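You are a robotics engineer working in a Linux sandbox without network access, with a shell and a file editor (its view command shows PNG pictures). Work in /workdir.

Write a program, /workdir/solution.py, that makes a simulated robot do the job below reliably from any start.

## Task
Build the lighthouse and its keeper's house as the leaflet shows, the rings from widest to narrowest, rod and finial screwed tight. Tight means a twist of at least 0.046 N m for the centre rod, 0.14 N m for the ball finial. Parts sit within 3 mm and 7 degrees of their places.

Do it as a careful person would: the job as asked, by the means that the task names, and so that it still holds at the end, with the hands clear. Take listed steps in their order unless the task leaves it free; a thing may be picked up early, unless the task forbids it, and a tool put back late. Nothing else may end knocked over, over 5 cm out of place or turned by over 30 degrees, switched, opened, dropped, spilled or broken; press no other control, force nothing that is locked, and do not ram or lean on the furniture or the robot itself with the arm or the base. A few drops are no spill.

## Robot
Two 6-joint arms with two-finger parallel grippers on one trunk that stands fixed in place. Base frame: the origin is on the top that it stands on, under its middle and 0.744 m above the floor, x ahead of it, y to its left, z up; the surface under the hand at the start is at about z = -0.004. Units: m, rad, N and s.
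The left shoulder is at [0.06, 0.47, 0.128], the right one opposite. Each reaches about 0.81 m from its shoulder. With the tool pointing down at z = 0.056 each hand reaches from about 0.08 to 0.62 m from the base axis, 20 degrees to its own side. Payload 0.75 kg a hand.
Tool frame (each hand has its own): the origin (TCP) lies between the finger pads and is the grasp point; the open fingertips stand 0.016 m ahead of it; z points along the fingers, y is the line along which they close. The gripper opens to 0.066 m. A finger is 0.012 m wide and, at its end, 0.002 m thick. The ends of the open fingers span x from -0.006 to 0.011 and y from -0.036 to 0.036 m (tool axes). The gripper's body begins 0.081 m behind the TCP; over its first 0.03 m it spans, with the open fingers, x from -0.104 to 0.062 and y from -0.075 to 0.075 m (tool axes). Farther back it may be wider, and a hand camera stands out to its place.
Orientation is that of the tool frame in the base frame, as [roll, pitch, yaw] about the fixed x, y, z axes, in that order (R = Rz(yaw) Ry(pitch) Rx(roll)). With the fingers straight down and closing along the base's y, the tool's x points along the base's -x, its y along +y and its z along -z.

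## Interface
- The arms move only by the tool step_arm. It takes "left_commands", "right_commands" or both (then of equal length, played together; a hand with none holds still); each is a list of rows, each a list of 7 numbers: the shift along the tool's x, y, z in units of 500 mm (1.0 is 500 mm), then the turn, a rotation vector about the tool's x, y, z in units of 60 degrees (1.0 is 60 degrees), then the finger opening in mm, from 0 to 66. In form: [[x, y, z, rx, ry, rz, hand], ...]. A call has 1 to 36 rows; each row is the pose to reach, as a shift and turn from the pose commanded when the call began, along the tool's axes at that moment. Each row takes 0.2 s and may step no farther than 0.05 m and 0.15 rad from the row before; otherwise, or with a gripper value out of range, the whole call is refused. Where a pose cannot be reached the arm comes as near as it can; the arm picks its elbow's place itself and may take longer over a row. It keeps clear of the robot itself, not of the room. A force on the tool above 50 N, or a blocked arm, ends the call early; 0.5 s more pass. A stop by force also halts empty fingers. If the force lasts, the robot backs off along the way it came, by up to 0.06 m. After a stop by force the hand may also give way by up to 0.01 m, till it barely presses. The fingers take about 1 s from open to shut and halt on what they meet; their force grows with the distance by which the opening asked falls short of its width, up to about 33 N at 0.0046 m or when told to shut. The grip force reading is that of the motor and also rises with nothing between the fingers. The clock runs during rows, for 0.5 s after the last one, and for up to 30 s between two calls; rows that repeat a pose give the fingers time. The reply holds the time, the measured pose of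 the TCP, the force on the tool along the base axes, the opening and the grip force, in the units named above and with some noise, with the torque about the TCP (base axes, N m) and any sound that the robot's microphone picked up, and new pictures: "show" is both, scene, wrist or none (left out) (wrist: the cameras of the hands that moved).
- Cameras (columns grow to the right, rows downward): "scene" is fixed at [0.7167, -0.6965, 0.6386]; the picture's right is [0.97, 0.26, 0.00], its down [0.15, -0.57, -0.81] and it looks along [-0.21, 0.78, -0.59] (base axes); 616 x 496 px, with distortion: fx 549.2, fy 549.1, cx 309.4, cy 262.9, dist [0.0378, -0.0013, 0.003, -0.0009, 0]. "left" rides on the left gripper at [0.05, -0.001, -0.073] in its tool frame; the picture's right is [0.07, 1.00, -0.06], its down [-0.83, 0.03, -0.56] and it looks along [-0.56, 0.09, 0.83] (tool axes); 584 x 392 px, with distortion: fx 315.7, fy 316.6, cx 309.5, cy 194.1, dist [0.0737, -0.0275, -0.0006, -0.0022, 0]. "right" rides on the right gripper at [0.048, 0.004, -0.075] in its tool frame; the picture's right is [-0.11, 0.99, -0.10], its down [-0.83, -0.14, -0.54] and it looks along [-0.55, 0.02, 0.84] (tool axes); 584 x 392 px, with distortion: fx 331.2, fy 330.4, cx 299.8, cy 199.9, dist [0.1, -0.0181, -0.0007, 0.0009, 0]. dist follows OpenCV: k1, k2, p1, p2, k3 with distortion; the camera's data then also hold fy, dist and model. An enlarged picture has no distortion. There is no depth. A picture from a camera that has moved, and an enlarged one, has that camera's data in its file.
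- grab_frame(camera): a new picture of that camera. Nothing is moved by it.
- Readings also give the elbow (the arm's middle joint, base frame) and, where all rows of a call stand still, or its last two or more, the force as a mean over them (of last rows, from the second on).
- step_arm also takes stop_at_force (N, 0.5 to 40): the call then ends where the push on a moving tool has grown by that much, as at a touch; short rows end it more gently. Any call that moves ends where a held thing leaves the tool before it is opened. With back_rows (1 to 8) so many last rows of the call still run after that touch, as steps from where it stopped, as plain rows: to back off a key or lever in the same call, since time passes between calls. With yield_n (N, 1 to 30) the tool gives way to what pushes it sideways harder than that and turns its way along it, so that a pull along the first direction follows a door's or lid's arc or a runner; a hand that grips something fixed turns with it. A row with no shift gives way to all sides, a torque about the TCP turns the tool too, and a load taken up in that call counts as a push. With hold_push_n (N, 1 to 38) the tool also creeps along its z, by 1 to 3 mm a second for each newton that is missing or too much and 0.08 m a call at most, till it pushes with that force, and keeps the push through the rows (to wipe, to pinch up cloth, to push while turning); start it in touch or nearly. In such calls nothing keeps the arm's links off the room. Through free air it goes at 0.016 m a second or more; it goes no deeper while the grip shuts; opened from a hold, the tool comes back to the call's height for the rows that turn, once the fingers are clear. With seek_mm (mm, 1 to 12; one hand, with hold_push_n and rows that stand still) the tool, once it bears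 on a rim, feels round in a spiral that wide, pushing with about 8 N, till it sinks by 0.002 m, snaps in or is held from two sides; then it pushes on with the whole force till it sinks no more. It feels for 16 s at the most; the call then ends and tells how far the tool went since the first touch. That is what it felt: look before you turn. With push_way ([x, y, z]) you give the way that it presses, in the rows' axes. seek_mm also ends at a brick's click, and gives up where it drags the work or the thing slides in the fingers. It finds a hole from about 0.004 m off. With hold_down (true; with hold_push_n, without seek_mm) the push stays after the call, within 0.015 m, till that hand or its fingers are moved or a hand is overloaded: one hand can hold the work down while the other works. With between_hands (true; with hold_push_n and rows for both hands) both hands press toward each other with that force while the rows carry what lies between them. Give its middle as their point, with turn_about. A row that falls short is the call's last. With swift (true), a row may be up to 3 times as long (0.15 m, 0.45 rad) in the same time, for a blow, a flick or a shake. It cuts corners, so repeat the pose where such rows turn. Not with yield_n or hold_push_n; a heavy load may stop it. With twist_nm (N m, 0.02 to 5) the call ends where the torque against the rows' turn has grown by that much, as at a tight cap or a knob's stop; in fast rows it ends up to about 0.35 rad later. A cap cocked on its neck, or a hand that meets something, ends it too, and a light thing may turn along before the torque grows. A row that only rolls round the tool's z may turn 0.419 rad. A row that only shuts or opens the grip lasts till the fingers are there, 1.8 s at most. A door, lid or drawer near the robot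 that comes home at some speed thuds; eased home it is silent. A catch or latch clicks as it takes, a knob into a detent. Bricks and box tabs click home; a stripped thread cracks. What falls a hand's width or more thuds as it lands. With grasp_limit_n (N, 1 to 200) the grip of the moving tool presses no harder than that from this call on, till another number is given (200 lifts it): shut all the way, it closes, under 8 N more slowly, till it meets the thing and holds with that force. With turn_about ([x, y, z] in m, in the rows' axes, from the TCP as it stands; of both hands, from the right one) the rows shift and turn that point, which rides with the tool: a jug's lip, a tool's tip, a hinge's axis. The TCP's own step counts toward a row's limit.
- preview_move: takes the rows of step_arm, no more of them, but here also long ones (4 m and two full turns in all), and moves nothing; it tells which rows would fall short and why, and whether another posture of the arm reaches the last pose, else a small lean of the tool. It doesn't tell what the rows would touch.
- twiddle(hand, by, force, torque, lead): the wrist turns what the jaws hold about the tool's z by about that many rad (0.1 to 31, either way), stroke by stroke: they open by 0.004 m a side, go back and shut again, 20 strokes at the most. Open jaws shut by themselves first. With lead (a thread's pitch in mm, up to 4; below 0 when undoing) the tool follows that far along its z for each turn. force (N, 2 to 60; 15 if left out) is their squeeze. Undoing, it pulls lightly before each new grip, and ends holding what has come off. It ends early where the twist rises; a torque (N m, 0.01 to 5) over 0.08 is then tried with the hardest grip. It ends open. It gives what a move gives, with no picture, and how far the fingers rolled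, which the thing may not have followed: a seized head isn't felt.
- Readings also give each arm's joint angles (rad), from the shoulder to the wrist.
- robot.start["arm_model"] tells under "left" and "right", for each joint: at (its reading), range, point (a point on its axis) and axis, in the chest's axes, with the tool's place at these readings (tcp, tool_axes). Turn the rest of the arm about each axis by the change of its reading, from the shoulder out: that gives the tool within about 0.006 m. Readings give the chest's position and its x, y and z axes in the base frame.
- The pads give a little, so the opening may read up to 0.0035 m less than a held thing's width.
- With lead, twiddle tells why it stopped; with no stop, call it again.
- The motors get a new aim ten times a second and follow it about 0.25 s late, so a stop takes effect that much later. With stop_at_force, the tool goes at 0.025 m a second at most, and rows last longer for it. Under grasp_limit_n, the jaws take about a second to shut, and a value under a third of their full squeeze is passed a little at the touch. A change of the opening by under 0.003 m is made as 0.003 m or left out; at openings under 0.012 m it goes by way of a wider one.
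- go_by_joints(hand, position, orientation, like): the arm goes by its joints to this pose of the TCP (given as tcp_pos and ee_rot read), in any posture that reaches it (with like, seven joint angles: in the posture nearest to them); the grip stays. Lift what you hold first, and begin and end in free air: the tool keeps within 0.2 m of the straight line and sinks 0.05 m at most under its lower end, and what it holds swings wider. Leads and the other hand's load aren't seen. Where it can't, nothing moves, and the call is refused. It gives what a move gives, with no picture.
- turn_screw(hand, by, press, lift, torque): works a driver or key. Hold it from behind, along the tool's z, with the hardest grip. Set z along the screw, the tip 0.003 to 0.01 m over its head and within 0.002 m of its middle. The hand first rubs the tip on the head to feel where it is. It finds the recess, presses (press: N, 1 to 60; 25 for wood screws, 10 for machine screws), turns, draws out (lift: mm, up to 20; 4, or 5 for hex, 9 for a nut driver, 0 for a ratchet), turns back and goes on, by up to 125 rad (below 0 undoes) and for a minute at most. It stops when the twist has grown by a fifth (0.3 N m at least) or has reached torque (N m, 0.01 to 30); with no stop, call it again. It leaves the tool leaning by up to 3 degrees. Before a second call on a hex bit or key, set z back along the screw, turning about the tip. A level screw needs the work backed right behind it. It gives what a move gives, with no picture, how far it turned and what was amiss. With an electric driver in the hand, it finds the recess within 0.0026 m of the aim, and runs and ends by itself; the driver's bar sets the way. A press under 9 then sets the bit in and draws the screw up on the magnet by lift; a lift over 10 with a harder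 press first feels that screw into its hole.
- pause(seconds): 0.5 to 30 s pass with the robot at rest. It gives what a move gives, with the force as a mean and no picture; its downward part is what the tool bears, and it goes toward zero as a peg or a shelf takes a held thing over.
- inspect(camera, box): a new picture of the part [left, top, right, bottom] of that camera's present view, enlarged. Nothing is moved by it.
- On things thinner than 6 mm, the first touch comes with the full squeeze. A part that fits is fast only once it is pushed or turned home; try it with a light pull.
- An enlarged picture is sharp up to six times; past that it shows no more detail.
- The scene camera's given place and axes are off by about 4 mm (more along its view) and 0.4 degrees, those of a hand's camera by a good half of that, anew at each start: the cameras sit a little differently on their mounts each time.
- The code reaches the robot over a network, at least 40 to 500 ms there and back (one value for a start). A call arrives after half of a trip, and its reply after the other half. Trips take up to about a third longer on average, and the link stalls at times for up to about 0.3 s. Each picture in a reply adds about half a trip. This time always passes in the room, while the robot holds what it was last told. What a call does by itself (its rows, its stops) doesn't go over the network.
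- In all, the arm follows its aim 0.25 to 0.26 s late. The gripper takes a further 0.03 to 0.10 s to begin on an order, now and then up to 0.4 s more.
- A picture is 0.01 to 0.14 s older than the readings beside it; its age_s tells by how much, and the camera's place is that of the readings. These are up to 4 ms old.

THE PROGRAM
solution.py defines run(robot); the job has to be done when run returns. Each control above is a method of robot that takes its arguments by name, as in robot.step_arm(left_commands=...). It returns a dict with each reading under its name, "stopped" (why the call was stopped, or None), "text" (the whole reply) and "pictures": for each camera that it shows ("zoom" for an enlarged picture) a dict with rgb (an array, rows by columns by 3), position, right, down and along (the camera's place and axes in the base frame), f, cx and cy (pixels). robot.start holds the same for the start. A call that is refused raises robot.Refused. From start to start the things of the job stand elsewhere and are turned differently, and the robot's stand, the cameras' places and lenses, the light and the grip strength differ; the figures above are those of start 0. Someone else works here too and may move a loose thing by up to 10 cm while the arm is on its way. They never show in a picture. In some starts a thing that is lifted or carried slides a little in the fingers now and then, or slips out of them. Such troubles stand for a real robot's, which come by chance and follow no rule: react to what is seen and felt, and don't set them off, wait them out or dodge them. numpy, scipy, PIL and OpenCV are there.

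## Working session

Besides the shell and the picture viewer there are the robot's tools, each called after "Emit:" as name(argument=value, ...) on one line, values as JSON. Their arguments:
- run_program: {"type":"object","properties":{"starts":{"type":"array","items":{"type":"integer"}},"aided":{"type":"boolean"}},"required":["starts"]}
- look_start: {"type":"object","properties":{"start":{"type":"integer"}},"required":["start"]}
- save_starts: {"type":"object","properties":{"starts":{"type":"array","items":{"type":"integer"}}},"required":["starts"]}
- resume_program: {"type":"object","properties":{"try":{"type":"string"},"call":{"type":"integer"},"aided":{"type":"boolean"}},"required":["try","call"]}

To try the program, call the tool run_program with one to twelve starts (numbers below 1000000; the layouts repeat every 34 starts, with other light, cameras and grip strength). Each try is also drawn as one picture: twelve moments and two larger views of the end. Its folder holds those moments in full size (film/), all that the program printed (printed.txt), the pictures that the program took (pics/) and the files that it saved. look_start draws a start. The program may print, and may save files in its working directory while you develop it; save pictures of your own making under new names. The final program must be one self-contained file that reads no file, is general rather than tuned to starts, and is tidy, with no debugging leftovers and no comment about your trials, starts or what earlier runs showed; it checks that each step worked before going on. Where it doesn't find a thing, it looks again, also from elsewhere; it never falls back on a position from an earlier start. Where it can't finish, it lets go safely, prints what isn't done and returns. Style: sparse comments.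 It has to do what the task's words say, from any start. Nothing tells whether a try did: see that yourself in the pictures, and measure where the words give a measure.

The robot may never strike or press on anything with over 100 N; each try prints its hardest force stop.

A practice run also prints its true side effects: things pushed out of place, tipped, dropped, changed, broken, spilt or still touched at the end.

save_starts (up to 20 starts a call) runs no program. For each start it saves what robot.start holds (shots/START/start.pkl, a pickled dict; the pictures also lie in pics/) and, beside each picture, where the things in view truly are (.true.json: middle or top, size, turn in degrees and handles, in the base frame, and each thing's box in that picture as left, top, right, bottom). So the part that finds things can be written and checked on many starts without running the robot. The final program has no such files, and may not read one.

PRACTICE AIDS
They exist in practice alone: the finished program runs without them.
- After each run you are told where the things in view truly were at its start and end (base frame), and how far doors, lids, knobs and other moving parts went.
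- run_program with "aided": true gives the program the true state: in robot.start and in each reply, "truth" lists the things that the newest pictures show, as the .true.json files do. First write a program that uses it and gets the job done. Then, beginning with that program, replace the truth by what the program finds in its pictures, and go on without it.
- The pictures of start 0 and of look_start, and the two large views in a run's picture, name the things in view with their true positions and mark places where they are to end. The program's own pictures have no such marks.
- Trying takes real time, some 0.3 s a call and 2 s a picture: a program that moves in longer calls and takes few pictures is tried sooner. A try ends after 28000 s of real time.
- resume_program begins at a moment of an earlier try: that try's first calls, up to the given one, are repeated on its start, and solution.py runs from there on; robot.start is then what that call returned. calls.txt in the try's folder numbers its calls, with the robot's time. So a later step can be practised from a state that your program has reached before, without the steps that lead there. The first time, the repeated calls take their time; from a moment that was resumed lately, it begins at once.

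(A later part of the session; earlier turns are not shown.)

```bash
cd /workdir && cat src/c_kit.py src/h_plan.py; cat build.sh exp/hook.py exp/full.py exp/e22.py
```

```text
KIT_SCALE = 0.9625 * MM
MAT, PITCH = 6.5 * MM, 1.0 * MM
ROCK_TOP, ROD_TOP, STUD = 17.8, 220.0, 11.7
STUD_AT, SPRUCE_AT, HOUSE_AT = (58.8, -1.7), (-85.9, 27.9), (-29.7, -13.3)
ROCK_RIM = np.array([(-108.5, 48.8), (-113.1, -21.0), (-84.0, -55.8), (-5.9, -65.6), (83.5, -57.4), (120.4, -20.5),
                     (114.4, 32.4), (63.8, 60.9), (-44.7, 62.7)])
RINGS = [f'ring {k + 1}' for k in range(7)]
# In the leaflet's order: each part, what it sits on, where, and how far what goes into it stands above that place.
SEATS = {'spruce': ('rock', (*SPRUCE_AT, ROCK_TOP), 8), 'house': ('rock', (*HOUSE_AT, ROCK_TOP), 8),
         'roof': ('house', (0, 0, 32), 8), 'chimney': ('roof', (0, 0, 21), 8),
         'rod': ('rock', (*STUD_AT, ROCK_TOP), STUD),
         **{name: ('rod', (0, 0, z), ROD_TOP + STUD - z) for name, z in
            zip(RINGS + ['gallery', 'lens', 'glazing', 'cap', 'finial'], [*range(0, 169, 24), 178, 173.2, 203, 220])}}
SQUARE, PEGGED, SCREWED = ('house', 'roof'), ('spruce', 'house', 'roof', 'chimney'), ('rod', 'finial')
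SMALL = ('chimney', 'finial')
SIDES = {'house': [EX, -EX, EY, -EY, EZ], 'roof': [EX, -EX, (0, 16, 17)], 'spruce': [(1, 0, 0.28)]}


def rock_margin(P):
    """How far inside the rock's rim each point lies, in the rock's axes."""
    inward = unit(np.roll(ROCK_RIM, -1, 0) - ROCK_RIM)[:, ::-1] * (-1, 1)
    return ((P[:, None, :2] - ROCK_RIM) * inward).sum(2).min(1)


def rock_shape():
    shape = Shape().faceted([(*p, z) for p in ROCK_RIM for z in (0.8, 16.2)]
                            + [(*p, 17.5) for p in ROCK_RIM - 1.2 * unit(ROCK_RIM)], smooth=True)
    for at in (SPRUCE_AT, np.add(HOUSE_AT, (14, 0)), np.add(HOUSE_AT, (-14, 0))):
        shape.peg(at, 17.5)
    return shape.peg(STUD_AT, 17.5, 11.5)


def house_shape():
    shape = Shape().faceted(box((-26, 26), (-21, 21), (0.3, 31.7)))
    for side in (1, -1):
        shape.patch([(side * 26, y, z) for y, z in oblong(-5, 5, 11.8, 22.8)], side * EX)
        for opening in (oblong(-20, -12, 11.8, 22.8), oblong(-5.1, 5.1, 0.4, 21), oblong(12, 20, 11.8, 22.8)):
            shape.patch([(x, side * 21, z) for x, z in opening], side * EY)
        shape.peg((side * 14, 0), 31.7)
    return shape


def leaflet_shape():
    """An A3 card that leans back on a foot, in true mm; it faces along x."""
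    up = np.array([-np.sin(31.6 * DEG), 0, np.cos(31.6 * DEG)])
    face = [y * EY + h * up for y, h in oblong(-210, 210, 0, 302)]
    return Shape().patch(face, cross(EY, up)).block(face + box((-120,), (-210, 210), (0,)))


def glazing_shape():
    shape = Shape().turned([(17.6, 0), (17.6, 30)]).circle(17.6, 2.7, 0).circle(17.6, 0, 0)
    shape.clear = True
    return shape


def oblong(left, right, low, high):
    return [(left, low), (right, low), (right, high), (left, high)]


@lru_cache(None)
def shape_of(name):
    if name in RINGS:
        less = 1.6 * RINGS.index(name)
        return Shape().turned([(29 - less, 0.3), (27.43 - less, 23.65)]).bore(6.46, 23.65)
    return {
        'rock': rock_shape,
        'house': house_shape,
        'glazing': glazing_shape,
        'leaflet': leaflet_shape,
        'mat': lambda: Shape().patch([(x, y, 6.7) for x, y in oblong(-149, 149, -418, 418)], EZ)
        .block(box((-149, 149), (-418, 418), (0, 6.7))),
        'rests': lambda: Shape().block(box((41, 55), (-16, 16), (0, 15))).block(box((191, 205), (-16, 16), (0, 15))),
        'spruce': lambda: Shape().turned([(15.45, 0), (15.9, 10.4), (10.35, 23.8)], smooth=True)
        .turned([(12.9, 23.8), (6.1, 39.75)]).turned([(8.9, 39.75), (0.6, 60)]),
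        'roof': lambda: Shape().faceted(box((-28, 28), (-25, 25), (0, 4.9)) + box((-28, 28), (-8, 8), (21,)))
        .peg((0, 0), 21),
        'chimney': lambda: Shape().turned([(7.37, 0), (7.37, 19)]).turned([(8.4, 16.9), (8.4, 21)])
        .circle(4.9, 21, 1),
        'rod': lambda: Shape().turned([(5.9, 0), (5.9, ROD_TOP - 1.7), (4.2, ROD_TOP)], smooth=True)
        .peg((0, 0), ROD_TOP, 11.3),
        'gallery': lambda: Shape().turned([(28, 0), (28, 5.2)]).turned([(12.9, 5.2), (12.9, 9.7)]).bore(6.46, 9.7)
        .wire(26.6, 17.3, 0.6).wire(26.6, 11.75, 0.6),
        'lens': lambda: Shape().turned([(9.85, 0), (11.36, 2.5), (11.36, 18.7), (9.85, 21)], smooth=True).bore(6.4, 21),
        'cap': lambda: Shape().turned([(22, 0), (22, 7.9), (10.5, 18)]).bore(6.5, 18),
        'finial': lambda: Shape().turned([(10.1, 0), (11.4, 4.4), (11.4, 13.3), (9.5, 17.8), (5.5, 20.8), (1, 22)],
                                         smooth=True).circle(10.1, 0, -1).circle(3, 0, -1),
    }[name]()


@lru_cache(None)
def finger_shape(opening):
    """Both fingers in tool axes, in mm."""
    shape, w = Shape(), opening / 2
    for side in (1, -1):
        shape.faceted(box((6.3, -3.5), (side * w, side * (w + 1.9)), (16,))
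                      + box((18.2, -26), (side * (w + 6.3), side * (w + 28.6)), (-45,)))
        shape.block(box((12, -19), (side * (w + 7), side * (w + 27)), (-68,))
                    + box((24, -25), (side * (w + 6), side * (w + 27)), (-42,))
                    + box((13, -15), (side * (w + 4), side * (w + 17)), (-18,)))
    shape.lines = [line for line in shape.lines if max(line[0][2], line[1][2]) > 0]
    return shape


PALM = (Shape().block(box((-20, 14), (-76, 76), (-66, -90)) + box((-34, 28), (-20, 20), (-90, -98)))
        .block(box((-36, 28), (-24, 24), (-90, -150)) + box((-22, 22), (-28, 28), (-220,)))
        .block([(x, y, z) for x, z in ((-103, -83), (-114, -113), (-68, -135), (-30, -128), (-30, -110))
                for y in (-24, 24)])
        .block(box((25, 62), (-11, 11), (-66, -92))))
FOREARM = Shape().block(box((-28, 28), (-32, 32), (-25, 315)))
UPPER_ARM = (Shape().block(box((-32, 10), (-28, 28), (60,)) + box((-78, -36), (-28, 28), (300,)))
             .block(box((-78,), (-48, 48), (262, 315)) + box((30,), (-48, 48), (280, 330))))
TRUNK = Shape().block(box((-80, 80), (-80, 80), (-128, 30)))


# The fingertips' heights over a part's foot, the best first; how far ahead of the TCP its axis lies; its width (mm).
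HOLDS = {'spruce': ((3.5, 7), 7, 31.8), 'house': ((9, 16), 2, 42), 'roof': ((3.5, 8), 6, 56),
         'chimney': ((4, 8), 8, 16.8), 'rod': ((125, 100, 150, 175, 80), 8, 11.8), 'gallery': ((2,), 9, 56),
         'lens': ((7, 12), 7, 22.7), 'glazing': ((15, 20), 6, 35.2), 'cap': ((2.2, 4), 10, 44),
         'finial': ((3, 7), 9, 22.8), **{name: ((6, 12), 6, 57 - 3.2 * k) for k, name in enumerate(RINGS)}}
# Fingertip heights for shallow holds near a part's top, which reach a little farther.
FAR_HOLDS = {'chimney': 12, 'lens': 15, 'glazing': 24, 'finial': 9, **dict.fromkeys(RINGS, 16)}
LEANS = np.array([30, 42, 18, 52, 58, 5, -15, -30, -42, 62, 66, 72, -58, -70, 82, -82, 94, -94, 104]) * DEG
FLIPS = np.array([135, -135, 122, -122, 148, -148]) * DEG
SWING_STEP = 7.5 * DEG


class Hold:
    """How the tool sits on a part, but for the turns that leave the part the same."""

    def __init__(self, name, T, width, cost=0.0):
        self.T, self.width, self.cost = T, width, cost
        self.turns = np.arange(0, 360, 180 if name in SQUARE else 6 if name == 'rod' else 12) * DEG

    def grasp(self, turn):
        return pose(R=rz(turn)) @ self.T


def pinch(heading, lean, floor, depth):
    """The tool's pose on an upright part."""
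    R = hand_axes(heading, lean)
    tip = min(0, *(R[2] @ (x, 0, 16 - depth) for x in (-4.9, 4.9)))
    return pose(((floor - tip) * EZ - R @ (1.4, 0, depth)) * MM, R)


def holds_for(thing, lying):
    """All holds in which the part clears the palm, the best first."""
    (floors, depth, width), name, holds = HOLDS[thing.name], thing.name, []
    sides = {'house': [(0, 42, 0), (90, 52, 0)], 'roof': [(90, 56, 0), (0, 50, 2.5)]}.get(name, [(0, width, 0)])
    depth = max(depth, 18.5 - width / 2) if lying else depth
    leans = FLIPS if thing.T[2, 2] < -0.5 else LEANS
    for (heading, width, extra), (k, floor), (m, lean) in itertools.product(sides, enumerate(floors), enumerate(leans)):
        T = pinch(heading * DEG, lean, 1.6 if extra else floor, min(depth + 4, 11) if lean > 1.05 and k else depth)
        if PALM.distance(apply(inv(T), thing.shape.skin * thing.scale.value) / MM).min() > 3 and not (extra and k):
            holds.append(Hold(name, T, width * thing.scale.value / MM, extra + 0.5 * k + 0.12 * m))
    if name in FAR_HOLDS and thing.T[2, 2] > 0.7:
        holds += [Hold(name, pinch(0, lean * DEG, FAR_HOLDS[name], 12.5), (width - 1) * thing.scale.value / MM, 4)
                  for lean in (58, 61, 64, 67)]
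    return sorted(holds, key=lambda hold: hold.cost)


def backed_off(T, by=0.025):
    return shifted(T, by * (EZ - T[:3, 2]))


class Berth:
    """A pose at which a part is taken or left, and the ways for the arms to get there.

    The part comes down from a height of run; if it slides, it can be let go above its place."""

    def __init__(self, cell, thing, T, run=0.0, slides=False, spares=(16, 9)):
        self.thing, self.T, self.run, self.slides, self.spares = thing, T, run, slides, spares
        self.obstacles = {arm: cell.obstacles(arm, [thing], arms=False) for arm in cell.arms}
        foot = thing.at(T).point(thing.shape.corners)
        self.lying = abs(T[2, 2]) < 0.7 and (foot[:, 2] - cell.level(foot)).min() < 5 * MM
        self.known = {}

    def paths(self, arm, tool):
        """For each posture that serves: its strain, and the postures from the berth up."""
        if norm(apply(tool, (0, 0, -0.2)) - arm.chain.shoulder) > 0.615 or tool[2, 2] > 0.3:
            return
        poses = [shifted(tool, h * EZ) for h in np.linspace(0, self.run, int(np.ceil(self.run / 0.024)) + 1)]
        for q in arm.postures(backed_off(poses[-1])):
            path = [q if arm.room(q) > 0 else None]
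            for T in poses[::-1]:
                path.append(None if path[-1] is None else arm.near(T, path[-1]))
            if path[-1] is not None:
                yield max(arm.strain(q) for q in path), path[::-1]

    def best(self, arm, hold):
        """The cheapest stance with this hold, or None."""
        key = (arm, hold.T.round(4).tobytes())
            options = [(*option, grasp) for grasp in map(hold.grasp, hold.turns)
                       for option in self.paths(arm, self.T @ grasp)]
            best = None
            for strain, path, grasp in sorted(options, key=lambda option: option[0]):
                for k, spare in enumerate(self.spares):
                    if strain + k + 0.35 < (best.cost if best else 12):
                        stance = self.stance(arm, grasp, path, hold.width, spare, strain + k)
                        if stance and (best is None or stance.cost < best.cost):
                            best = stance
            self.known[key] = best

    def stance(self, arm, grasp, path, width, spare, cost):
        opening, rooms = min(width + spare, 66), []
        for q in path[::-1] if self.slides else path:
            room = self.obstacles[arm].room(arm, q, opening, fingers=0.005)
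            if room < 0.006 and self.slides and len(rooms) >= 5:
                break
            if room < 0.001:
                return None
            rooms.append(room)
        drop = self.run * (len(path) - len(rooms)) / max(len(path) - 2, 1)
        cost += 0.012 / np.mean(rooms) + 800 * max(0.006 - min(rooms), 0) + 8 * drop + 70 * max(drop - 0.055, 0)
        return SimpleNamespace(arm=arm, site=self.T, grasp=grasp, path=path, width=width, opening=opening, drop=drop,
                               room=min(rooms), cost=cost)


def transfer(cell, source, target, barred=(), bound=np.inf):
    """The cheapest way to bring a part from one berth to another in one hold: its cost, and the stance to take it."""
    best = (bound, None)
    first, second = sorted((target, source), key=lambda berth: -len(berth.known))
    for hold, arm in itertools.product(holds_for(source.thing, source.lying or target.lying), cell.arms):
        cost = hold.cost + 1.5 * sum(arm is other and norm(hold.T[2] - T[2]) < 0.1 for other, T in barred)
        if cost + 1 < best[0] and first.best(arm, hold) and cost + first.best(arm, hold).cost + 0.5 < best[0]:
            if second.best(arm, hold):
                cost += first.best(arm, hold).cost + second.best(arm, hold).cost
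                best = min(best, (cost, source.best(arm, hold)), key=lambda option: option[0])
    return best


def free_berths(cell, thing):
    """Free spots on the mat and the rock, those that both arms reach first; a part on its head is laid on its side."""
    mat, rock, spots, taken = cell.things['mat'], cell.things['rock'], [], []
    others = cell.obstacles(cell.arms[0], [thing], arms=False).points
    inset = min(thing.shape.corners[:, 0].max() + 2, 18)
    places = [mat.place(x, y, 6.7) for x in np.linspace(-1, 1, 27) * (149 - inset) for y in range(-360, 361, 10)]
    places = [T for T in places if not cell.on_rock(T[None, :3, 3])[0]]
    if thing.T[2, 2] < -0.5:
        ways = [T for T in ways_to_lie(thing.name, True) if abs(T[2, 2]) < 0.1][::3]
    else:
        ways = [pose(R=rz(yaw)) for yaw in np.arange(0, 180 if thing.name in SQUARE else 1, 22.5) * DEG]
        places += [rock.place(x, y, ROCK_TOP) for x, y in itertools.product(range(-110, 111, 5), range(-60, 61, 5))
                   if rock_margin(np.array([[x, y, 0]]))[0] > inset]
    for T in places:
        near = others[(abs(others - T[:3, 3] - 0.052 * EZ) < (0.07, 0.07, 0.05)).all(1)]
        for way in ways:
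            stood = thing.at(T @ way)
            free = stood.distance(near * (1, 1, 0) + (stood.T[2, 3] + 3 * MM) * EZ).min(initial=0.03)
            if free > 0.006:
                spots.append((max(norm(T[:3, 3] - arm.chain.shoulder) for arm in cell.arms) - 2 * free, stood.T))
    for _, T in sorted(spots, key=lambda spot: spot[0]):
        if all(norm((T - other)[:3, 3]) > 0.02 or norm(T - other) > 0.1 for other in taken):
            taken.append(T)
            yield Berth(cell, thing, T, 0.01, spares=(12,))


def route(cell, source, target, barred=()):
    """The stance in which to take a part, and where to bring it: to the target, or first to a spot between."""
    cost, stance = transfer(cell, source, target, barred)
    best, found = (cost, stance, target), 0
    if cost > 6.5 and source.thing.name != 'rod':
        for berth in free_berths(cell, source.thing):
            # Righting an upset part is worth it even where it takes two more moves to go on.
            second = transfer(cell, berth, target, bound=min(best[0] - 3, np.inf if source.T[2, 2] > 0.7 else 9))[0]
            if second < best[0] - 3:
                cost, stance = transfer(cell, source, berth, barred, best[0] - second - 2)
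                best = (cost + second + 2, stance, berth) if stance else best
            found += best[1] is not None
            if found > (12 if best[0] < 10 else 100):
                break
    if best[1] is None:
        raise Setback(f'no hand can bring the {source.thing.name} to its place')
    return best[1:]


def swings(cell, arm, thing, floor, depth, opening):
    """The stretches along which a hand can swing clockwise round an upright part."""
    obstacles, stretches = cell.obstacles(arm, [thing], arms=False), []
    for lean in np.arange(0, 85, 10) * DEG:
        runs, longest = [], []
        for heading in np.arange(4 * np.pi, 0, -SWING_STEP):
            grasp = pinch(heading, lean, floor, depth)
            stops = [SimpleNamespace(grasp=grasp, q=q, lean=lean, parts=arm.parts(q, opening))
                     for q in arm.postures(thing.T @ grasp) if arm.room(q) > 0.15 and abs(q[4]) > 0.35
                     and obstacles.room(arm, q, opening, fingers=0.014) > 0.014]
            runs = [next((run for run in runs if norm(stop.q - run[-1].q) < 0.8), []) + [stop] for stop in stops]
            longest = max([longest] + runs, key=len)
        stretches.append(longest)
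    return stretches


def braces(cell, arm, things, points):
    """The best stances in which a hand presses on the rock with its fingertips and leaves some points in sight."""
    rock, stances = cell.things['rock'], []
    spots = np.array(box(range(-95, 111, 20), range(-45, 46, 18), [ROCK_TOP]))
    for spot in spots[rock_margin(spots) > 12]:
        berth = Berth(cell, rock, rock.place(*spot), spares=(14,))
        for stance in (berth.best(arm, Hold('rock', pinch(0, lean * DEG, 0, 16), 0)) for lean in (20, 38, 52)):
            if stance and stance.room > 0.012:
                q = stance.path[0]
                blocks = np.any([part.hides(cell.scene.T[:3, 3], points, 5) for part in arm.parts(q, 14)], 0).mean()
                stance.cost += 3 * blocks - cell.sight(arm.camera, points, things, q, 14)
                stance.cost -= 8 * min(norm((apply(arm.true_pose(q), -0.12 * EZ) - points.mean(0))[:2]), 0.2)
                stances.append(stance)
    return sorted(stances, key=lambda stance: stance.cost)[:24:2]


def widest_swing(cell, thing, floor, depth, opening, points):
    """The arm that turns a part, the stops of its stroke, and how the other hand holds the rock, if it can."""
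    options = []
    for arm in cell.arms:
        stretches, other = swings(cell, arm, thing, floor, depth, opening), arm.other
        options += [(-4.0, arm, stops, None) for stops in stretches]
        for brace in braces(cell, other, [thing, thing.root], points):
            near = Obstacles(other.parts(brace.path[0], brace.opening), lambda P: -1.0, 0.05)
            for stops in stretches:
                runs = itertools.groupby(stops, lambda stop: min(map(near.gap_to, stop.parts)) > 0.045)
                options += [(-brace.cost, arm, list(run), brace) for clear, run in runs if clear]
    options = [(worth + 3 * np.log(len(stops) - 2.5) - 0.3 * stops[0].lean, arm, stops, brace)
               for worth, arm, stops, brace in options if len(stops) > 4]
    if not options:
        raise Setback(f'no room to turn the {thing.name}')
    return max(options, key=lambda option: option[0])[1:]
#!/bin/bash
cat src/[a-y]_*.py "${@:-src/z_run.py}" > solution.py; python3 -m py_compile solution.py


import pickle, time, traceback, sys, os, types
np.set_printoptions(precision=1,suppress=True,linewidth=200)
LOG=None
def log(*a):
    global LOG
    LOG=LOG or open('log.txt','w');print(*a,file=LOG,flush=True)
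TRUE={'rock base':'rock','gallery':'gallery','beacon lens':'lens','lamp glazing':'glazing','tower roof':'cap','keeper house':'house','house roof':'roof','chimney':'chimney','toy spruce':'spruce'}
class Tap:
    def __init__(s,robot): s.r=robot;s.start=robot.start;s.Refused=robot.Refused;s.log=[];s.truth={};s.n=0;s.clock=0;s.cell=None;s.eat(robot.start)
    def eat(s,r):
        for t in r.get('truth') or []:
            n=TRUE.get(t['name'])
            if t['name']=='tower ring' and s.cell: n=min(RINGS,key=lambda m:abs(2*shape_of(m).corners[:,0].max()*s.cell.scale.value-t['size'][0]))
            if n: s.truth[n]=t
    def __getattr__(s,k):
        def f(**a):
            r=getattr(s.r,k)(**a);s.n+=1;s.eat(r);s.clock=r.get('clock',s.clock)
            if k not in('inspect','grab_frame'):
                s.last=r
                s.log.append((s.n,k,{x:y for x,y in r.items() if x not in('pictures','truth','text')}))
                extra=[l for l in r['text'].split('\n') if l.strip() and not l.startswith(('left_','right_','chest','clock'))]
                extra=[l for l in extra if 'joints allow' not in l and not l.startswith(('stops so far','stopped in'))]
                if r['stopped'] or extra: log(f'!   [{s.n} {k}]',r['stopped'] or '',' / '.join(extra)[:300])
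            return r
        return f
def hooked(Base):
    class Dev(Base):
        def __init__(s,robot,ck=None):
            tap=Tap(robot)
            if ck:
                class U(pickle.Unpickler):
                    def persistent_load(u,i): return tap if i=='robot' else shape_of(i[1]) if i[0]=='shape' else globals()[i[1]]
                tap.n,tap.truth,d=U(open(ck,'rb')).load();s.handled=set();s.mistaken=[];s.__dict__.update(d)
                for a in s.arms: a.__dict__.setdefault('adrift',False);a.__dict__.setdefault('stance',None);a.trunk=Thing('trunk',TRUNK,pose(a.chain.shoulder),Scale(MM))
            else: super().__init__(tap)
            tap.cell=s;s.view=None;s.t0=time.time()
        def save(s):
            s.flush();shapes={id(t.shape):n for n,t in s.things.items()}
            class P(pickle.Pickler):
                def persistent_id(p,o):
                    if o is s.robot: return 'robot'
                    if id(o) in shapes: return ('shape',shapes[id(o)])
                    if isinstance(o,type) and globals().get(o.__name__) is o: return ('class',o.__name__)
            pickle.dump(dict(log=s.robot.log),open('log.pkl','wb'))
            with open(f'ck{s.robot.n}.pkl','wb') as f: P(f).dump((s.robot.n,s.robot.truth,s.__dict__))
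        def say(s,*a): log(f'#{s.robot.n} t{s.robot.clock:.0f} r{time.time()-s.t0:.0f}',*a)
        def flush(s):
            if s.view is not None: cv2.imwrite(s.file,s.im[...,::-1],[1,85])
            s.view=s.im=None
        def snap(s,camera,box):
            s.flush();s.view=v=super().snap(camera,box);s.im=v.rgb.copy();s.file=f'L{s.robot.n:04d}{camera.name[0]}.jpg';return v
        def err(s,t):
            tr=s.robot.truth.get(t.name)
            if tr is None: return ''
            c=t.shape.corners;top=max([c[:,2].max()]+[z+h for _,z,h in t.shape.wires])
            return f"err{(t.point((c.min(0)+(*c.max(0)[:2],top))/2)-tr['centre'])/MM} tilt {angle(t.T[:3,2],EZ)/DEG:.1f}/{tr.get('tilt',0)}"
        def study(s,camera,view,thing,*a,**k):
            global track
            t0=track;got=[]
            def track(*a): got.append(t0(*a));return got[-1]
            view.T=camera.T;before=thing.at(thing.T)
            try: ok=super().study(camera,view,thing,*a,**k)
            finally: track=t0
            if not got: return ok
            f=ok or got[0]
            if view is s.view:
                oth=view.in_front(before,s.screens(camera),20)
                for t,col,sp in((before,(255,255,0),14),(f.thing,(0,255,0) if ok else (255,0,255),7)):
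                    for u in view.outline(t,oth,sp)[1]: cv2.circle(s.im,(int(u[0]),int(u[1])),0 if sp>9 else 1,col,-1)
            if f.count: log(f'   {s.robot.n}{camera.name[0]} {thing.name:8s}{"" if ok else " NO"}{"" if f is got[0] else " MOVED"} sh{f.share:.2f} n{f.count} su{f.surprise:.0f} d{gap(before.T,f.thing.T)/spread(1,1)}',s.err(thing))
            return ok
        def finish(s):
            s.flush();pickle.dump(dict(log=s.robot.log),open('log.pkl','wb'))
    return Dev
def resumed(robot,Base):
    import glob
    want=[l.split() for l in open('/workdir/resume.txt') if l.strip()]
    me=os.getcwd().split('start')[-1].split('_')[0]
    ck=[w[0] for w in want if w[0].split('start')[-1].split('/')[0].split('_')[0]==me] if robot.start['clock']>0 else []
    return hooked(Base)(robot,'/workdir/runs/'+ck[-1] if ck else None)
def traced(Base):
    class T(Base):
        def step(s,n):
            s.save();s.say('STEP',n);super().step(n);t=s.things[n];r=s.things['rock'];tr=s.robot.truth.get('rock',{})
            s.say('DONE',n,s.offset(t)/MM,'rock',r.T[:2,3]/MM,'%.1f'%(yaw_of(r.T)/DEG))
        def take(s,t,st):
            s.say('pick',st.arm.side,'lean %.0f cost %.1f'%(np.arctan2(-st.grasp[2,0],-st.grasp[2,2])/DEG,st.cost));super().take(t,st);s.say('width %.1f/%.1f sq %.0f'%(st.arm.width,st.width,st.arm.squeeze),gap(inv(st.grasp),t.value)/spread(1,1))
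        def watch(s,t,P,*a):
            super().watch(t,P,*a);r=s.things['rock']
            log('   ',s.robot.n,sys._getframe(1).f_code.co_name,s.offset(t)/MM,'tilt %.1f'%(angle(t.T[:3,2],s.seat(t.name)[:3,2])/DEG),'rock',r.T[:2,3]/MM,'%.1f'%(yaw_of(r.T)/DEG),t.parent.force if isinstance(t.parent,Arm) else '')
        def let_go(s,arm,st,*a): s.say('let go drop %.0f'%(st.drop/MM if st else -1));super().let_go(arm,st,*a)
        def examine(s,t):
            a=angle(t.T[:3,2],EZ)/DEG;super().examine(t);s.say('examined',t.name,'tilt %.0f -> %.0f'%(a,angle(t.T[:3,2],EZ)/DEG))
        def note(s,e): s.say('SETBACK',e,'<',' '.join(f.name for f in traceback.extract_tb(e.__traceback__)[2:]));super().note(e)
        def panorama(s,cam,*a):
            v=super().panorama(cam,*a);s.flush()
            if 'mat' not in s.things:
                me=os.getcwd().split('start')[-1];cv2.imwrite(f'/workdir/pano/{me}.png',v.rgb[...,::-1])
                pickle.dump(dict(f=v.f,cx=v.centre[0],cy=v.centre[1],T=v.T,start=s.robot.start),open(f'/workdir/pano/{me}.pkl','wb'))
            else: cv2.imwrite(f'P{s.robot.n:04d}.jpg',v.rgb[...,::-1])
            return v
        def survey(s,cam,v,names):
            m=super().survey(cam,v,names);s.say('survey',cam.name,len(names),'missing',m);return m
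    return T
class Turner(Turner):
    def __init__(s,c,t):
        h=c.offset(t)[2]/MM;super().__init__(c,t);c.save();c.say('TURNER h %.1f'%h,s.arm.side,len(s.grasps)*7.5,'home',s.home,'lean %.0f'%(angle(s.grasps[0][:3,2],-EZ)/DEG),'brace',s.brace and s.brace.arm.force)
    def sweep(s,*a):
        f=s.at;super().sweep(*a)
        if len(a)>1: s.tz=s.arm.torque[2];s.f=f;s.w=s.arm.width;s.sq=s.arm.squeeze
    def stroke(s,*a):
        t=super().stroke(*a);r=s.thing.root
        s.cell.say('stroke',*a[1:],f'{s.f}-{s.at}','tz %.2f/%.2f run %.2f w%.1f sq%.0f'%(s.tz,s.tz-t,s.cell.run_down/MM,s.w,s.sq),s.cell.offset(s.thing)/MM,'rock',r.T[:2,3]/MM,'%.1f'%(yaw_of(r.T)/DEG));return t
def run(robot):
    c=resumed(robot,traced(Builder))
    try:
        c.build()
        c.stand_clear()
        c.say('FINISHED',c.undone())
    except Exception: log(traceback.format_exc())
    c.save();c.finish()
HULL=Shape().block(box((-15,15),(-48,48),(0,))+box((-70,),(-40,40),(272,312))+box((17,),(-40,40),(290,322)))
BAR=Shape().block(box((-22,-2),(-20,20),(60,))+box((-68,-48),(-20,20),(290,)))
def poke(c,side):
    a=c.arms[1];lf=c.things['leaflet'];T0=lf.T;P=lf.point(lf.shape.skin);corner=min(lf.point(lf.shape.corners[:4]),key=lambda p:norm(p-a.chain.shoulder))
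    def G(q): u=a.parts(q)[3];return [round(Thing('h',S,u.T,Scale(MM)).distance(P).min()/MM) for S in (HULL,UPPER_ARM,BAR)]
    w=np.arctan2(*(corner-a.chain.shoulder)[1::-1])
    q=np.array([w,0,0.7,0,0.6,0]) if not side else np.array([w-.7,.75,0.1,0,.6,0]);d=np.array([0,.04,-.04,0,0,0]) if not side else np.array([.04,0,0,0,0,0])
    c.travel(a,q)
    while G(q+d)[0]>15: q=q+d
    for k in range(14):
        a.follow([q,q,q]);c.belief.loosen(lf,spread((5,5,3),2));c.look(c.scene,[lf])
        c.say('poke',G(a.q),a.force,gap(T0,lf.T)/spread(1,1))
        q=q+d
        if G(q)[2]<3 or norm(gap(T0,lf.T)/spread(8,3))>1: break
def hop(c,t,berths):
    src=Berth(c,t,t.T);best=(np.inf,None,None)
    for b in berths:
        cost,st=transfer(c,src,b,bound=best[0])
        if st: best=(cost,st,b)
    c.say('HOP',best[0],best[2].T[:3,3]/MM,best[2].T[:3,2]);c.take(t,best[1]);c.lift(best[1].arm);c.set_down(best[1].arm,best[2])
    c.robot.pause(seconds=3);c.regard([t],t.point(t.shape.corners));c.say('AT',c.err(t),(t.T-best[2].T)[:3,3]/MM);c.save()
def run(robot):
    global LEANS
    c=resumed(robot,traced(Builder));me=int(os.getcwd().split('start')[-1])
    try:
        for a in c.arms: a.jump(a.q-[0,.35,0,0,0,0])
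        for a in c.arms: a.jump(c.parked(a))
        c.locate('spruce')
        while c.raw: c.calibrate(c.raw.pop())
        c.save()
        if me in(111,145): c.park(c.arms[0]);poke(c,me==111 or "SIDE" in os.environ)
        else:
            n={158:'chimney',156:'ring 1',159:'ring 6',160:'cap',161:'gallery',162:'roof',164:'glazing'}[me];t=c.things[n];T=t.T
            try:
              if n!='chimney':
                t.value=t.value@pose(R=ry(np.pi));B=list(itertools.islice(free_berths(c,t),150));t.value=t.value@pose(R=ry(np.pi))
                hop(c,t,B)
                top=max([t.shape.corners[:,2].max()]+[z+h for _,z,h in t.shape.wires])
                F=pose(top*c.scale.value*EZ,ry(np.pi)) if n!='roof' else ways_to_lie(n,True)[-1]
                B=[Berth(c,t,b.T@F,.01,spares=(12,)) for b in itertools.islice(free_berths(c,t),300) if not c.on_rock(b.T[None,:3,3])[0]]
                L=LEANS;LEANS=FLIPS
                try: hop(c,t,B)
                finally: LEANS=L
            except Setback as e: c.note(e);c.recover()
            c.say('RECOVER');c.lost=[n];c.barred=[(None,np.eye(4))];c.todo=[n]
            home=Berth(c,t,c.things['rock'].place(25,0,ROCK_TOP) if n!='roof' else T,.01,spares=(12,));c.berth=lambda t:Berth(c,t,home.T,.01,spares=(12,))
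            class Done(Exception): pass
            def fit(arm): c.set_down(arm,c.berth(t));c.say('UPRIGHT',c.err(t));raise Done
            c.fit=fit;c.save=lambda:0
            try: c.build()
            except Done: pass
            del c.fit,c.save,c.berth
    except Exception: log(traceback.format_exc())
    c.finish();c.save()
```

```bash
cd /workdir && cat src/d_belief.py src/e_zfind.py; sed -n 95,232p src/e_view.py
```

```text
def spread(shift, turn):
    """Standard deviations of a pose, from mm and degrees (one figure or three)."""
    return np.r_[np.ones(3) * shift * MM, np.ones(3) * turn * DEG]


class Frame:
    """A pose in the room, or on a parent frame or arm."""

    def __init__(self, value, parent=None):
        self.value, self.parent, self.span = value, parent, None

    @property
    def T(self):
        return self.value if self.parent is None else self.parent.T @ self.value

    def move(self, d):
        self.value = nudged(self.value, d)

    def slopes(self, size):
        """How the pose depends on the filter's state."""
        J, R = np.zeros((6, size)), np.eye(3)
        if self.parent is not None:
            base = self.parent.T
            J, R = carried(self.T[:3, 3] - base[:3, 3]) @ self.parent.slopes(size), base[:3, :3]
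        if self.span is not None:
            J[:, self.span] = block_diag(R, R)
        return J


class Scale:
    """Metres for each mm of the drawing."""

    def __init__(self, value):
        self.value, self.span = value, None

    def move(self, d):
        self.value = self.value * np.exp(d[0])


class Thing(Frame):
    def __init__(self, name, shape, value, scale, parent=None):
        super().__init__(value, parent)
        self.name, self.shape, self.scale = name, shape, scale

    @property
    def root(self):
        """The loose thing that it is part of."""
        return self.parent.root if isinstance(self.parent, Thing) else self

    def at(self, T):
        return Thing(self.name, self.shape, T, Scale(self.scale.value))

    def local(self, P):
        return apply(inv(self.T), P) / self.scale.value

    def point(self, P):
        return apply(self.T, np.asarray(P, float) * self.scale.value)

    def place(self, x=0.0, y=0.0, z=0.0):
        """The pose of a spot on the thing."""
        return self.T @ pose(np.array([x, y, z]) * self.scale.value)

    def hides(self, eye, P, grow):
        return self.shape.hides(self.local(eye), self.local(P), grow)

    def distance(self, P):
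        return self.shape.distance(self.local(P)) * self.scale.value


class Belief:
    """A Kalman filter over the poses of things and cameras, the arms' faults and the kit's size."""
    FLOOR = np.r_[spread(0.1, 0.2), 0.003]

    def __init__(self):
        self.cov, self.nodes = np.zeros((0, 0)), []

    def doubt(self, node, sigma):
        """Enter a node, or forget what was known of it."""
        if node.span is None:
            node.span = slice(len(self.cov), len(self.cov) + len(sigma))
            self.cov = block_diag(self.cov, np.eye(len(sigma)))
            self.nodes.append(node)
        self.fade(node.span, 0.0, sigma)
        return node

    def fade(self, span, keep, sigma):
        self.cov[span, :] *= keep
        self.cov[:, span] *= keep
        self.cov[span, span] += np.diag(np.square(sigma)) * (1 - keep ** 2)

    def loosen(self, node, sigma):
        self.cov[node.span, node.span] += np.diag(np.square(sigma))

    def hang(self, frame, parent, sigma, T=None):
        """Let a frame ride on another parent from now on."""
        frame.value, frame.parent = inv(parent.T) @ (frame.T if T is None else T), parent
        self.doubt(frame, sigma)

    def slopes(self, thing, other):
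        n = len(self.cov)
        A = np.zeros((7, n))
        A[:6] = thing.slopes(n) - carried(thing.T[:3, 3] - other.T[:3, 3]) @ other.slopes(n)
        if thing.scale.span is not None:
            A[6, thing.scale.span] = 1
        return A

    def between(self, thing, other):
        """The covariance of a thing's pose and size as seen from another frame."""
        A = self.slopes(thing, other)
        return A @ self.cov @ A.T + np.diag(self.FLOOR ** 2)

    def learn(self, thing, camera, found, info):
        """Take in a fit: the pose and size that a camera found, and the information behind them."""
        A = self.slopes(thing, camera)
        shared = self.cov @ A.T
        S = A @ shared + np.diag(self.FLOOR ** 2)
        wanted, gain = inv(camera.T) @ found.T, shared @ np.linalg.inv(S)
        slack = np.zeros(7)
        for _ in range(3):
            rest = np.r_[gap(thing.T, camera.T @ wanted), np.log(found.scale.value / thing.scale.value)] - slack
            step = gain @ rest
            slack += rest - A @ step
            for node in self.nodes:
                node.move(step[node.span])
        self.cov -= shared @ np.linalg.solve(np.eye(7) + info @ S, info) @ shared.T
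        self.cov = (self.cov + self.cov.T) / 2


TINTS = {'mat': 'teal', 'rock': 'grey', 'spruce': 'green', 'house': 'white', 'roof': 'red', 'chimney': 'brown',
         'rod': 'gold', 'gallery': 'dark', 'lens': 'gold', 'glazing': 'wire', 'cap': 'dark', 'finial': 'gold',
         **{name: ('red', 'white')[k % 2] for k, name in enumerate(RINGS)}}


class Chart:
    """A view redrawn as a map of the table, with a layer for each of the kit's colours."""
    STEP, CORNER, SIZE = 2.5 * MM, np.array([0.05, -0.75]), (340, 600)

    def __init__(self, view, level, screens, wanted):
        self.level = level
        cells = np.indices(self.SIZE).transpose(1, 2, 0) * self.STEP + self.CORNER
        cells = np.dstack([cells, np.full(self.SIZE, level)])
        uv = view.project(cells).clip(-9, 9999).astype(np.float32)
        free = np.ones(view.rgb.shape[:2], np.float32)
        for thing in screens:
            for hull in thing.shape.hulls:
                X = thing.point(hull.points)
                if ((X - view.T[:3, 3]) @ view.T[:3, 2] > 0.01).all():
                    cv2.fillConvexPoly(free, cv2.convexHull(view.project(X).astype(np.int32)), 0)
        self.seen = cv2.remap(free, uv, None, cv2.INTER_NEAREST) * wanted(cells.reshape(-1, 3)).reshape(self.SIZE)
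        r, g, b = cv2.split(cv2.GaussianBlur(view.rgb.astype(np.float32), (0, 0), 0.7))
        most, least = np.maximum(np.maximum(r, g), b) + 20, np.minimum(np.minimum(r, g), b) + 20
        usual = (cv2.remap(most, uv, None, cv2.INTER_NEAREST) * self.seen).sum() / (self.seen.sum() + 1) + 1
        pixels = view.f * self.STEP / (1.3 * (view.T[2, 3] - level))
        thin = np.ones((2 * int(0.7 * pixels) + 3,) * 2, np.uint8)
        teal = (3 * (np.minimum(g, b) - r) / most).clip(-0.3, 0.7)
        layers = {'red': (3 * (r - np.maximum(g, b) - np.maximum(g - b, 0) / 2) / most).clip(0.3, 1.3),
                  'brown': (3 * (r - np.maximum(g, b)) / most).clip(0.3, 1.3) + np.log(usual / most).clip(-0.3, 0),
                  'gold': (3 * (np.minimum(r, g) - b) / most).clip(0.6, 2),
                  'green': (4 * (g - np.maximum(r, b)) / most).clip(0, 1),
                  'teal': teal, 'grey': (2 * least / most).clip(1.4, 1.85) - 1.5 * teal,
                  'white': (1.5 * least / usual + 1.5 * least / most).clip(1.9, 3.3),
                  'dark': np.log(usual / most).clip(0, 1.3),
                  'wire': (6 * cv2.morphologyEx(np.log(most), cv2.MORPH_BLACKHAT, thin)).clip(0, 4)}
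        self.layers = {tint: cv2.remap(cv2.blur(layer, (int(pixels) + 1,) * 2), uv, None, cv2.INTER_LINEAR) * self.seen
                       for tint, layer in layers.items()}

    def contrast(self, tint, footprint):
        """At each cell, by how much a footprint laid there has more of a colour than its surroundings."""
        cells = footprint[:, ::-1] / self.STEP
        half = np.ceil(abs(cells).max(0)).astype(int) + 8
        inner = np.zeros(2 * half[::-1] + 1, np.float32)
        cv2.fillConvexPoly(inner, cv2.convexHull((cells + half).round().astype(np.int32)), 1)
        away = cv2.distanceTransform((inner == 0).astype(np.uint8), cv2.DIST_L2, 3)
        means, shares = [], []
        for kernel in (inner, ((away > 2) & (away < 7)).astype(np.float32)):
            total, share = (cv2.filter2D(layer, -1, kernel / kernel.sum(), borderType=cv2.BORDER_CONSTANT)
                            for layer in (self.layers[tint], self.seen))
            means.append(total / np.maximum(share, 0.05))
            shares.append(share)
        return (means[0] - means[1]) * np.minimum(1, 1.3 * shares[0]) * (shares[0] > 0.4) * (shares[1] > 0.2)

    def blobs(self, tint, footprints, count):
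        """The likeliest spots as (position, contrast for each footprint)."""
        scores = np.array([self.contrast(tint, footprint) for footprint in footprints])
        return [(cell[::-1] * self.STEP + self.CORNER, scores[:, cell[1], cell[0]])
                for cell, value in peaks(scores.max(0), 7, count) if value > 0.1]


def teal_only(view):
    """The view with the mat in pure teal, what stands on it in grey, and all else in red."""
    r, g, b = cv2.split(cv2.GaussianBlur(view.rgb.astype(np.float32), (0, 0), 0.8))
    teal = (np.minimum(g, b) - r) / (g + 20)
    mat = np.percentile(teal, 92)
    grey = (75 + 1500 * (teal - min(0.3 * mat, mat - 0.07))).clip(0, 150)
    patches = cv2.findContours((grey > 75).astype(np.uint8), cv2.RETR_EXTERNAL, cv2.CHAIN_APPROX_SIMPLE)[0]
    for patch in sorted(patches, key=cv2.contourArea)[-1:]:
        grey += cv2.fillConvexPoly(np.zeros_like(grey), cv2.convexHull(patch), 105)
    return View(dict(rgb=np.dstack([255 - grey, grey, grey]), f=view.f, cx=view.centre[0], cy=view.centre[1]), view.T)


def stud_seen(view, rod):
    """How plainly there are edges, but no brass, where the rod's stud should be; this tells its ends apart."""
    P, uv, normal, _ = view.outline(rod, spacing=3.0)
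    stud = P[:, 2] > ROD_TOP + 3
    heights = np.add.outer([0, ROD_TOP], np.arange(5, 10))
    r, g, b = view.pixels(view.project(rod.point(heights[..., None] * EZ))).mean(1).T
    foot, head = (np.minimum(r, g) - b) / (g + 20)
    return float(view.edge_hits(uv[stud], normal[stud], 1)[1].max(1).mean()) if stud.any() and head < 0.6 * foot else 0


def ways_to_lie(name, upset):
    """Poses in which a part may rest over the origin: as laid out, or upset."""
    shape = shape_of(name)
    if name == 'mat':
        turns = [rz(a) for a in np.arange(-30, 31, 2) * DEG]
    elif name == 'rod':
        turns = [rz(a) @ ry(90 * DEG) for a in np.arange(0, 360, 3) * DEG]
    elif name == 'rock':
        turns = [rz(a) for a in np.arange(0, 360, 6) * DEG]
    else:
        downs = [-EZ] if not upset else SIDES.get(name, [EX, EZ])
        turns = [rz(a) @ swing(unit(down), -EZ) for down in downs
                 for a in np.arange(0, 1 if name not in SQUARE and abs(down[2]) == 1 else 360, 15) * DEG]
    middle = (shape.corners.min(0) + shape.corners.max(0)) / 2
    lift = 10 if name == 'rod' and not upset else 0
    return [pose(KIT_SCALE * np.r_[-(R @ middle)[:2], lift - (shape.corners @ R[2]).min()], R) for R in turns]
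        offset = steps[3:-3] + 0.5 * (a - c) / np.minimum(a - 2 * b + c, -1e-6)
        best = np.argsort(-peak, axis=1)[:, :5]
        strength = np.take_along_axis(peak, best, 1)
        offset, way = np.take_along_axis(offset, best, 1), unit(np.take_along_axis(slope[:, 1:-1], best[..., None], 1))
        # A sharpened picture has a weaker edge of the opposite sense on each side of a true one.
        halo = ((abs(offset[:, None] - offset[..., None]) < 4.5) & (way @ way.transpose(0, 2, 1) < -0.7)
                & (strength[:, None] > 1.7 * strength[..., None])).any(2)
        worth = strength ** 3 / (strength ** 3 + 7.0 ** 3) * (strength / (strength[:, :1] + 1e-6)) ** 0.7
        return offset.clip(-reach - 4, reach + 4), worth * np.where(halo, 0.25, 1)

    def field(self, shrink):
        """Edge direction (as a doubled angle) and sureness at each pixel of the shrunken picture."""
        if shrink not in self.fields:
            small = cv2.resize(self.rgb, None, fx=1 / shrink, fy=1 / shrink, interpolation=cv2.INTER_AREA)
            small = cv2.GaussianBlur(np.sqrt(small.astype(np.float32) + 12) * 22, (0, 0), 0.6)
            gx, gy = (cv2.Sobel(small, cv2.CV_32F, k, 1 - k, scale=1 / 8) for k in (1, 0))
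            xx, xy, yy = (gx * gx).sum(2), (gx * gy).sum(2), (gy * gy).sum(2)
            self.fields[shrink] = cv2.GaussianBlur(np.dstack([xx - yy, 2 * xy]) / (xx + yy + 50)[..., None],
                                                   (0, 0), 0.7)
        return self.fields[shrink]

    def match(self, uv, normal, reach, shrink):
        """How well an outline fits at each shift within reach, as a map with no shift in its middle."""
        field, n = self.field(shrink), int(np.ceil(reach / shrink))
        cell = np.floor(uv / shrink).astype(int)
        low, high = cell.min(0), cell.max(0)
        pattern = np.zeros((*(high - low + 1)[::-1], 2), np.float32)
        doubled = np.c_[normal[:, 0] ** 2 - normal[:, 1] ** 2, 2 * normal[:, 0] * normal[:, 1]]
        np.add.at(pattern, tuple((cell - low).T[::-1]), doubled / len(uv))
        shift = np.float32([[1, 0, n - low[0]], [0, 1, n - low[1]]])
        window = cv2.warpAffine(field, shift, tuple(int(v) for v in high - low + 1 + 2 * n), flags=cv2.INTER_NEAREST)
        return cv2.matchTemplate(window, pattern, cv2.TM_CCORR)

    def best_shifts(self, uv, normal, reach, count):
        shrink = 2 if reach < 40 else 3
        score = self.match(uv, normal, reach, shrink)
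        n = len(score) // 2
        grid = np.arange(-n, n + 1) / n
        score = score * (1 - 0.15 * (grid[:, None] ** 2 + grid ** 2))
        return [(cell - n) * shrink for cell, _ in peaks(score, 3, count)]


def joined(views):
    """One view made of several from the same place."""
    f = views[0].f
    low = np.min([-view.centre * f / view.f for view in views], axis=0)
    size = np.max([(view.size - view.centre) * f / view.f for view in views], axis=0) - low
    total = np.zeros((int(size[1]), int(size[0]), 4), np.float32)
    for view in views:
        k = f / view.f
        ramps = [np.minimum(np.arange(n), np.arange(n)[::-1]).clip(0, 12) for n in view.size]
        weight = np.outer(ramps[1], ramps[0]).astype(np.float32)[..., None]
        shift = (0.5 - view.centre) * k - low - 0.5
        total += cv2.warpAffine(np.dstack([view.rgb * weight, weight]), np.c_[k * np.eye(2), shift], total.shape[1::-1])
    rgb = total[..., :3] / np.maximum(total[..., 3:], 1e-3)
    return View(dict(rgb=rgb.round(), f=f, cx=-low[0], cy=-low[1]), views[0].T)


def peaks(score, apart, count):
    """The highest local maxima as ((column, row), value)."""
    rows, columns = np.nonzero(score >= cv2.dilate(score, np.ones((2 * apart + 1,) * 2, np.uint8)))
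    order = np.argsort(-score[rows, columns])[:count]
    return [(np.array([columns[k], rows[k]]), float(score[rows[k], columns[k]])) for k in order]


def camera_pose(picture):
    axes = np.column_stack([picture['right'], picture['down'], picture['along']])
    return pose(picture['position'], Rotation.from_matrix(axes).as_matrix())


class Fit:
    """A copy of a thing, moved till its edges lie on those of a picture; S is the covariance of its prior."""

    def __init__(self, view, thing, S, others, reaches, shift=(0, 0)):
        self.thing, self.prior, weights = thing.at(thing.T), thing.T, np.linalg.inv(S)
        self.share = self.count = self.surprise = 0.0
        middle = thing.point(thing.shape.corners.mean(0))
        slopes = np.vstack([self.slopes(view, np.array([middle]), n[None]) for n in np.eye(2)])
        offset = S @ slopes.T @ np.linalg.solve(slopes @ S @ slopes.T + np.eye(2), shift)
        self.put(thing, offset)
        for reach in reaches:
            P, uv, normal, rim = view.outline(self.thing, others)
            if len(P) < 8:
                return
            hits, worth = view.edge_hits(uv, normal, reach)
            outward = np.sign(((uv - view.project(self.thing.point(P * (0, 0, 0.5) + (0, 0, 0.5 * P[:, 2].mean()))))
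                               * normal).sum(1)) * rim
            for blur in np.geomspace(reach / 2, max(reach / 6, 0.9), 4):
                X = self.thing.point(P)
                pixel = (X - view.T[:3, 3]) @ view.T[:3, 2] / view.f
                miss = hits - ((view.project(X) - uv) * normal).sum(1)[:, None]
                like = worth * np.exp(-0.5 * (miss / blur) ** 2)
                total = like.sum(1)
                weight = total / (total + 0.15) / (0.2 + 0.6 * blur ** 2 + (0.15 * MM / pixel) ** 2)
                weight *= min(1, 80 / len(P))
                J = np.c_[self.slopes(view, X, normal), outward * (0.25 + 0.1 * MM / pixel)]
                H, b = J.T @ (J * weight[:, None]), J.T @ (weight * (like * miss).sum(1) / (total + 1e-9))
                swell = H[:7, 7] / (H[7, 7] + 1)
                self.info = H[:7, :7] - np.outer(swell, H[:7, 7])
                offset = offset + np.linalg.solve(self.info + weights, b[:7] - swell * b[7] - weights @ offset)
                self.put(thing, offset)
        near = worth * (np.abs(miss) < 1.2 + 0.2 * MM / pixel[:, None])
        glare = ~rim & (view.pixels(uv).min(1) > 215)
        self.share, self.count = float(np.average(np.minimum(1, 1.5 * near.max(1)), weights=1 - 0.7 * glare)), len(P)
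        self.surprise = float(offset @ weights @ offset)

    @property
    def merit(self):
        return self.share - 0.008 * self.surprise

    def put(self, thing, offset):
        self.thing.value = nudged(thing.T, offset)
        self.thing.scale.value = thing.scale.value * np.exp(offset[6])

    def slopes(self, view, X, normal):
        """How far each point moves along its normal in the picture, by the thing's nudge and growth."""
        pixel = (X - view.T[:3, 3]) @ view.T[:3, 2] / view.f
        slope = np.c_[normal, -(normal * (view.project(X) - view.centre)).sum(1) / view.f] / pixel[:, None]
        slope, arm = slope @ view.T[:3, :3].T, X - self.thing.T[:3, 3]
        turn, axis = cross(arm, slope), self.thing.T[:3, 2] * (not self.thing.shape.lines)
        return np.c_[slope, turn - np.outer(turn @ axis, axis), (slope * arm).sum(1)]


def track(view, thing, S, others):
    """The best fit of a thing near where it is expected."""
    corners = thing.point(thing.shape.corners)
    middle = corners.mean(0)
    across = view.T[:3, :2].T @ carried(middle - thing.T[:3, 3])[:3]
    pixels = view.f / norm(middle - view.T[:3, 3])
    reach = min(3.5 * np.sqrt(np.linalg.eigvalsh(across @ S[:6, :6] @ across.T)[-1]) * pixels, 200)
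    others = view.in_front(thing, others, reach)
    warp = 2 * np.sqrt(np.trace(S[3:, 3:])) * np.linalg.norm(corners - middle, axis=1).max() * pixels
    reaches = (16, 9, 5, 4) if warp > 12 else (9, 5, 4)
    fits = [Fit(view, thing, S, others, reaches)]
    _, uv, normal, _ = view.outline(thing, others, 5.0)
    if reach > 6 and len(uv) >= 8:
        fits += [Fit(view, thing, S, others, reaches, shift) for shift in view.best_shifts(uv, normal, reach, 2)]
    return max(fits, key=lambda fit: fit.merit)
```

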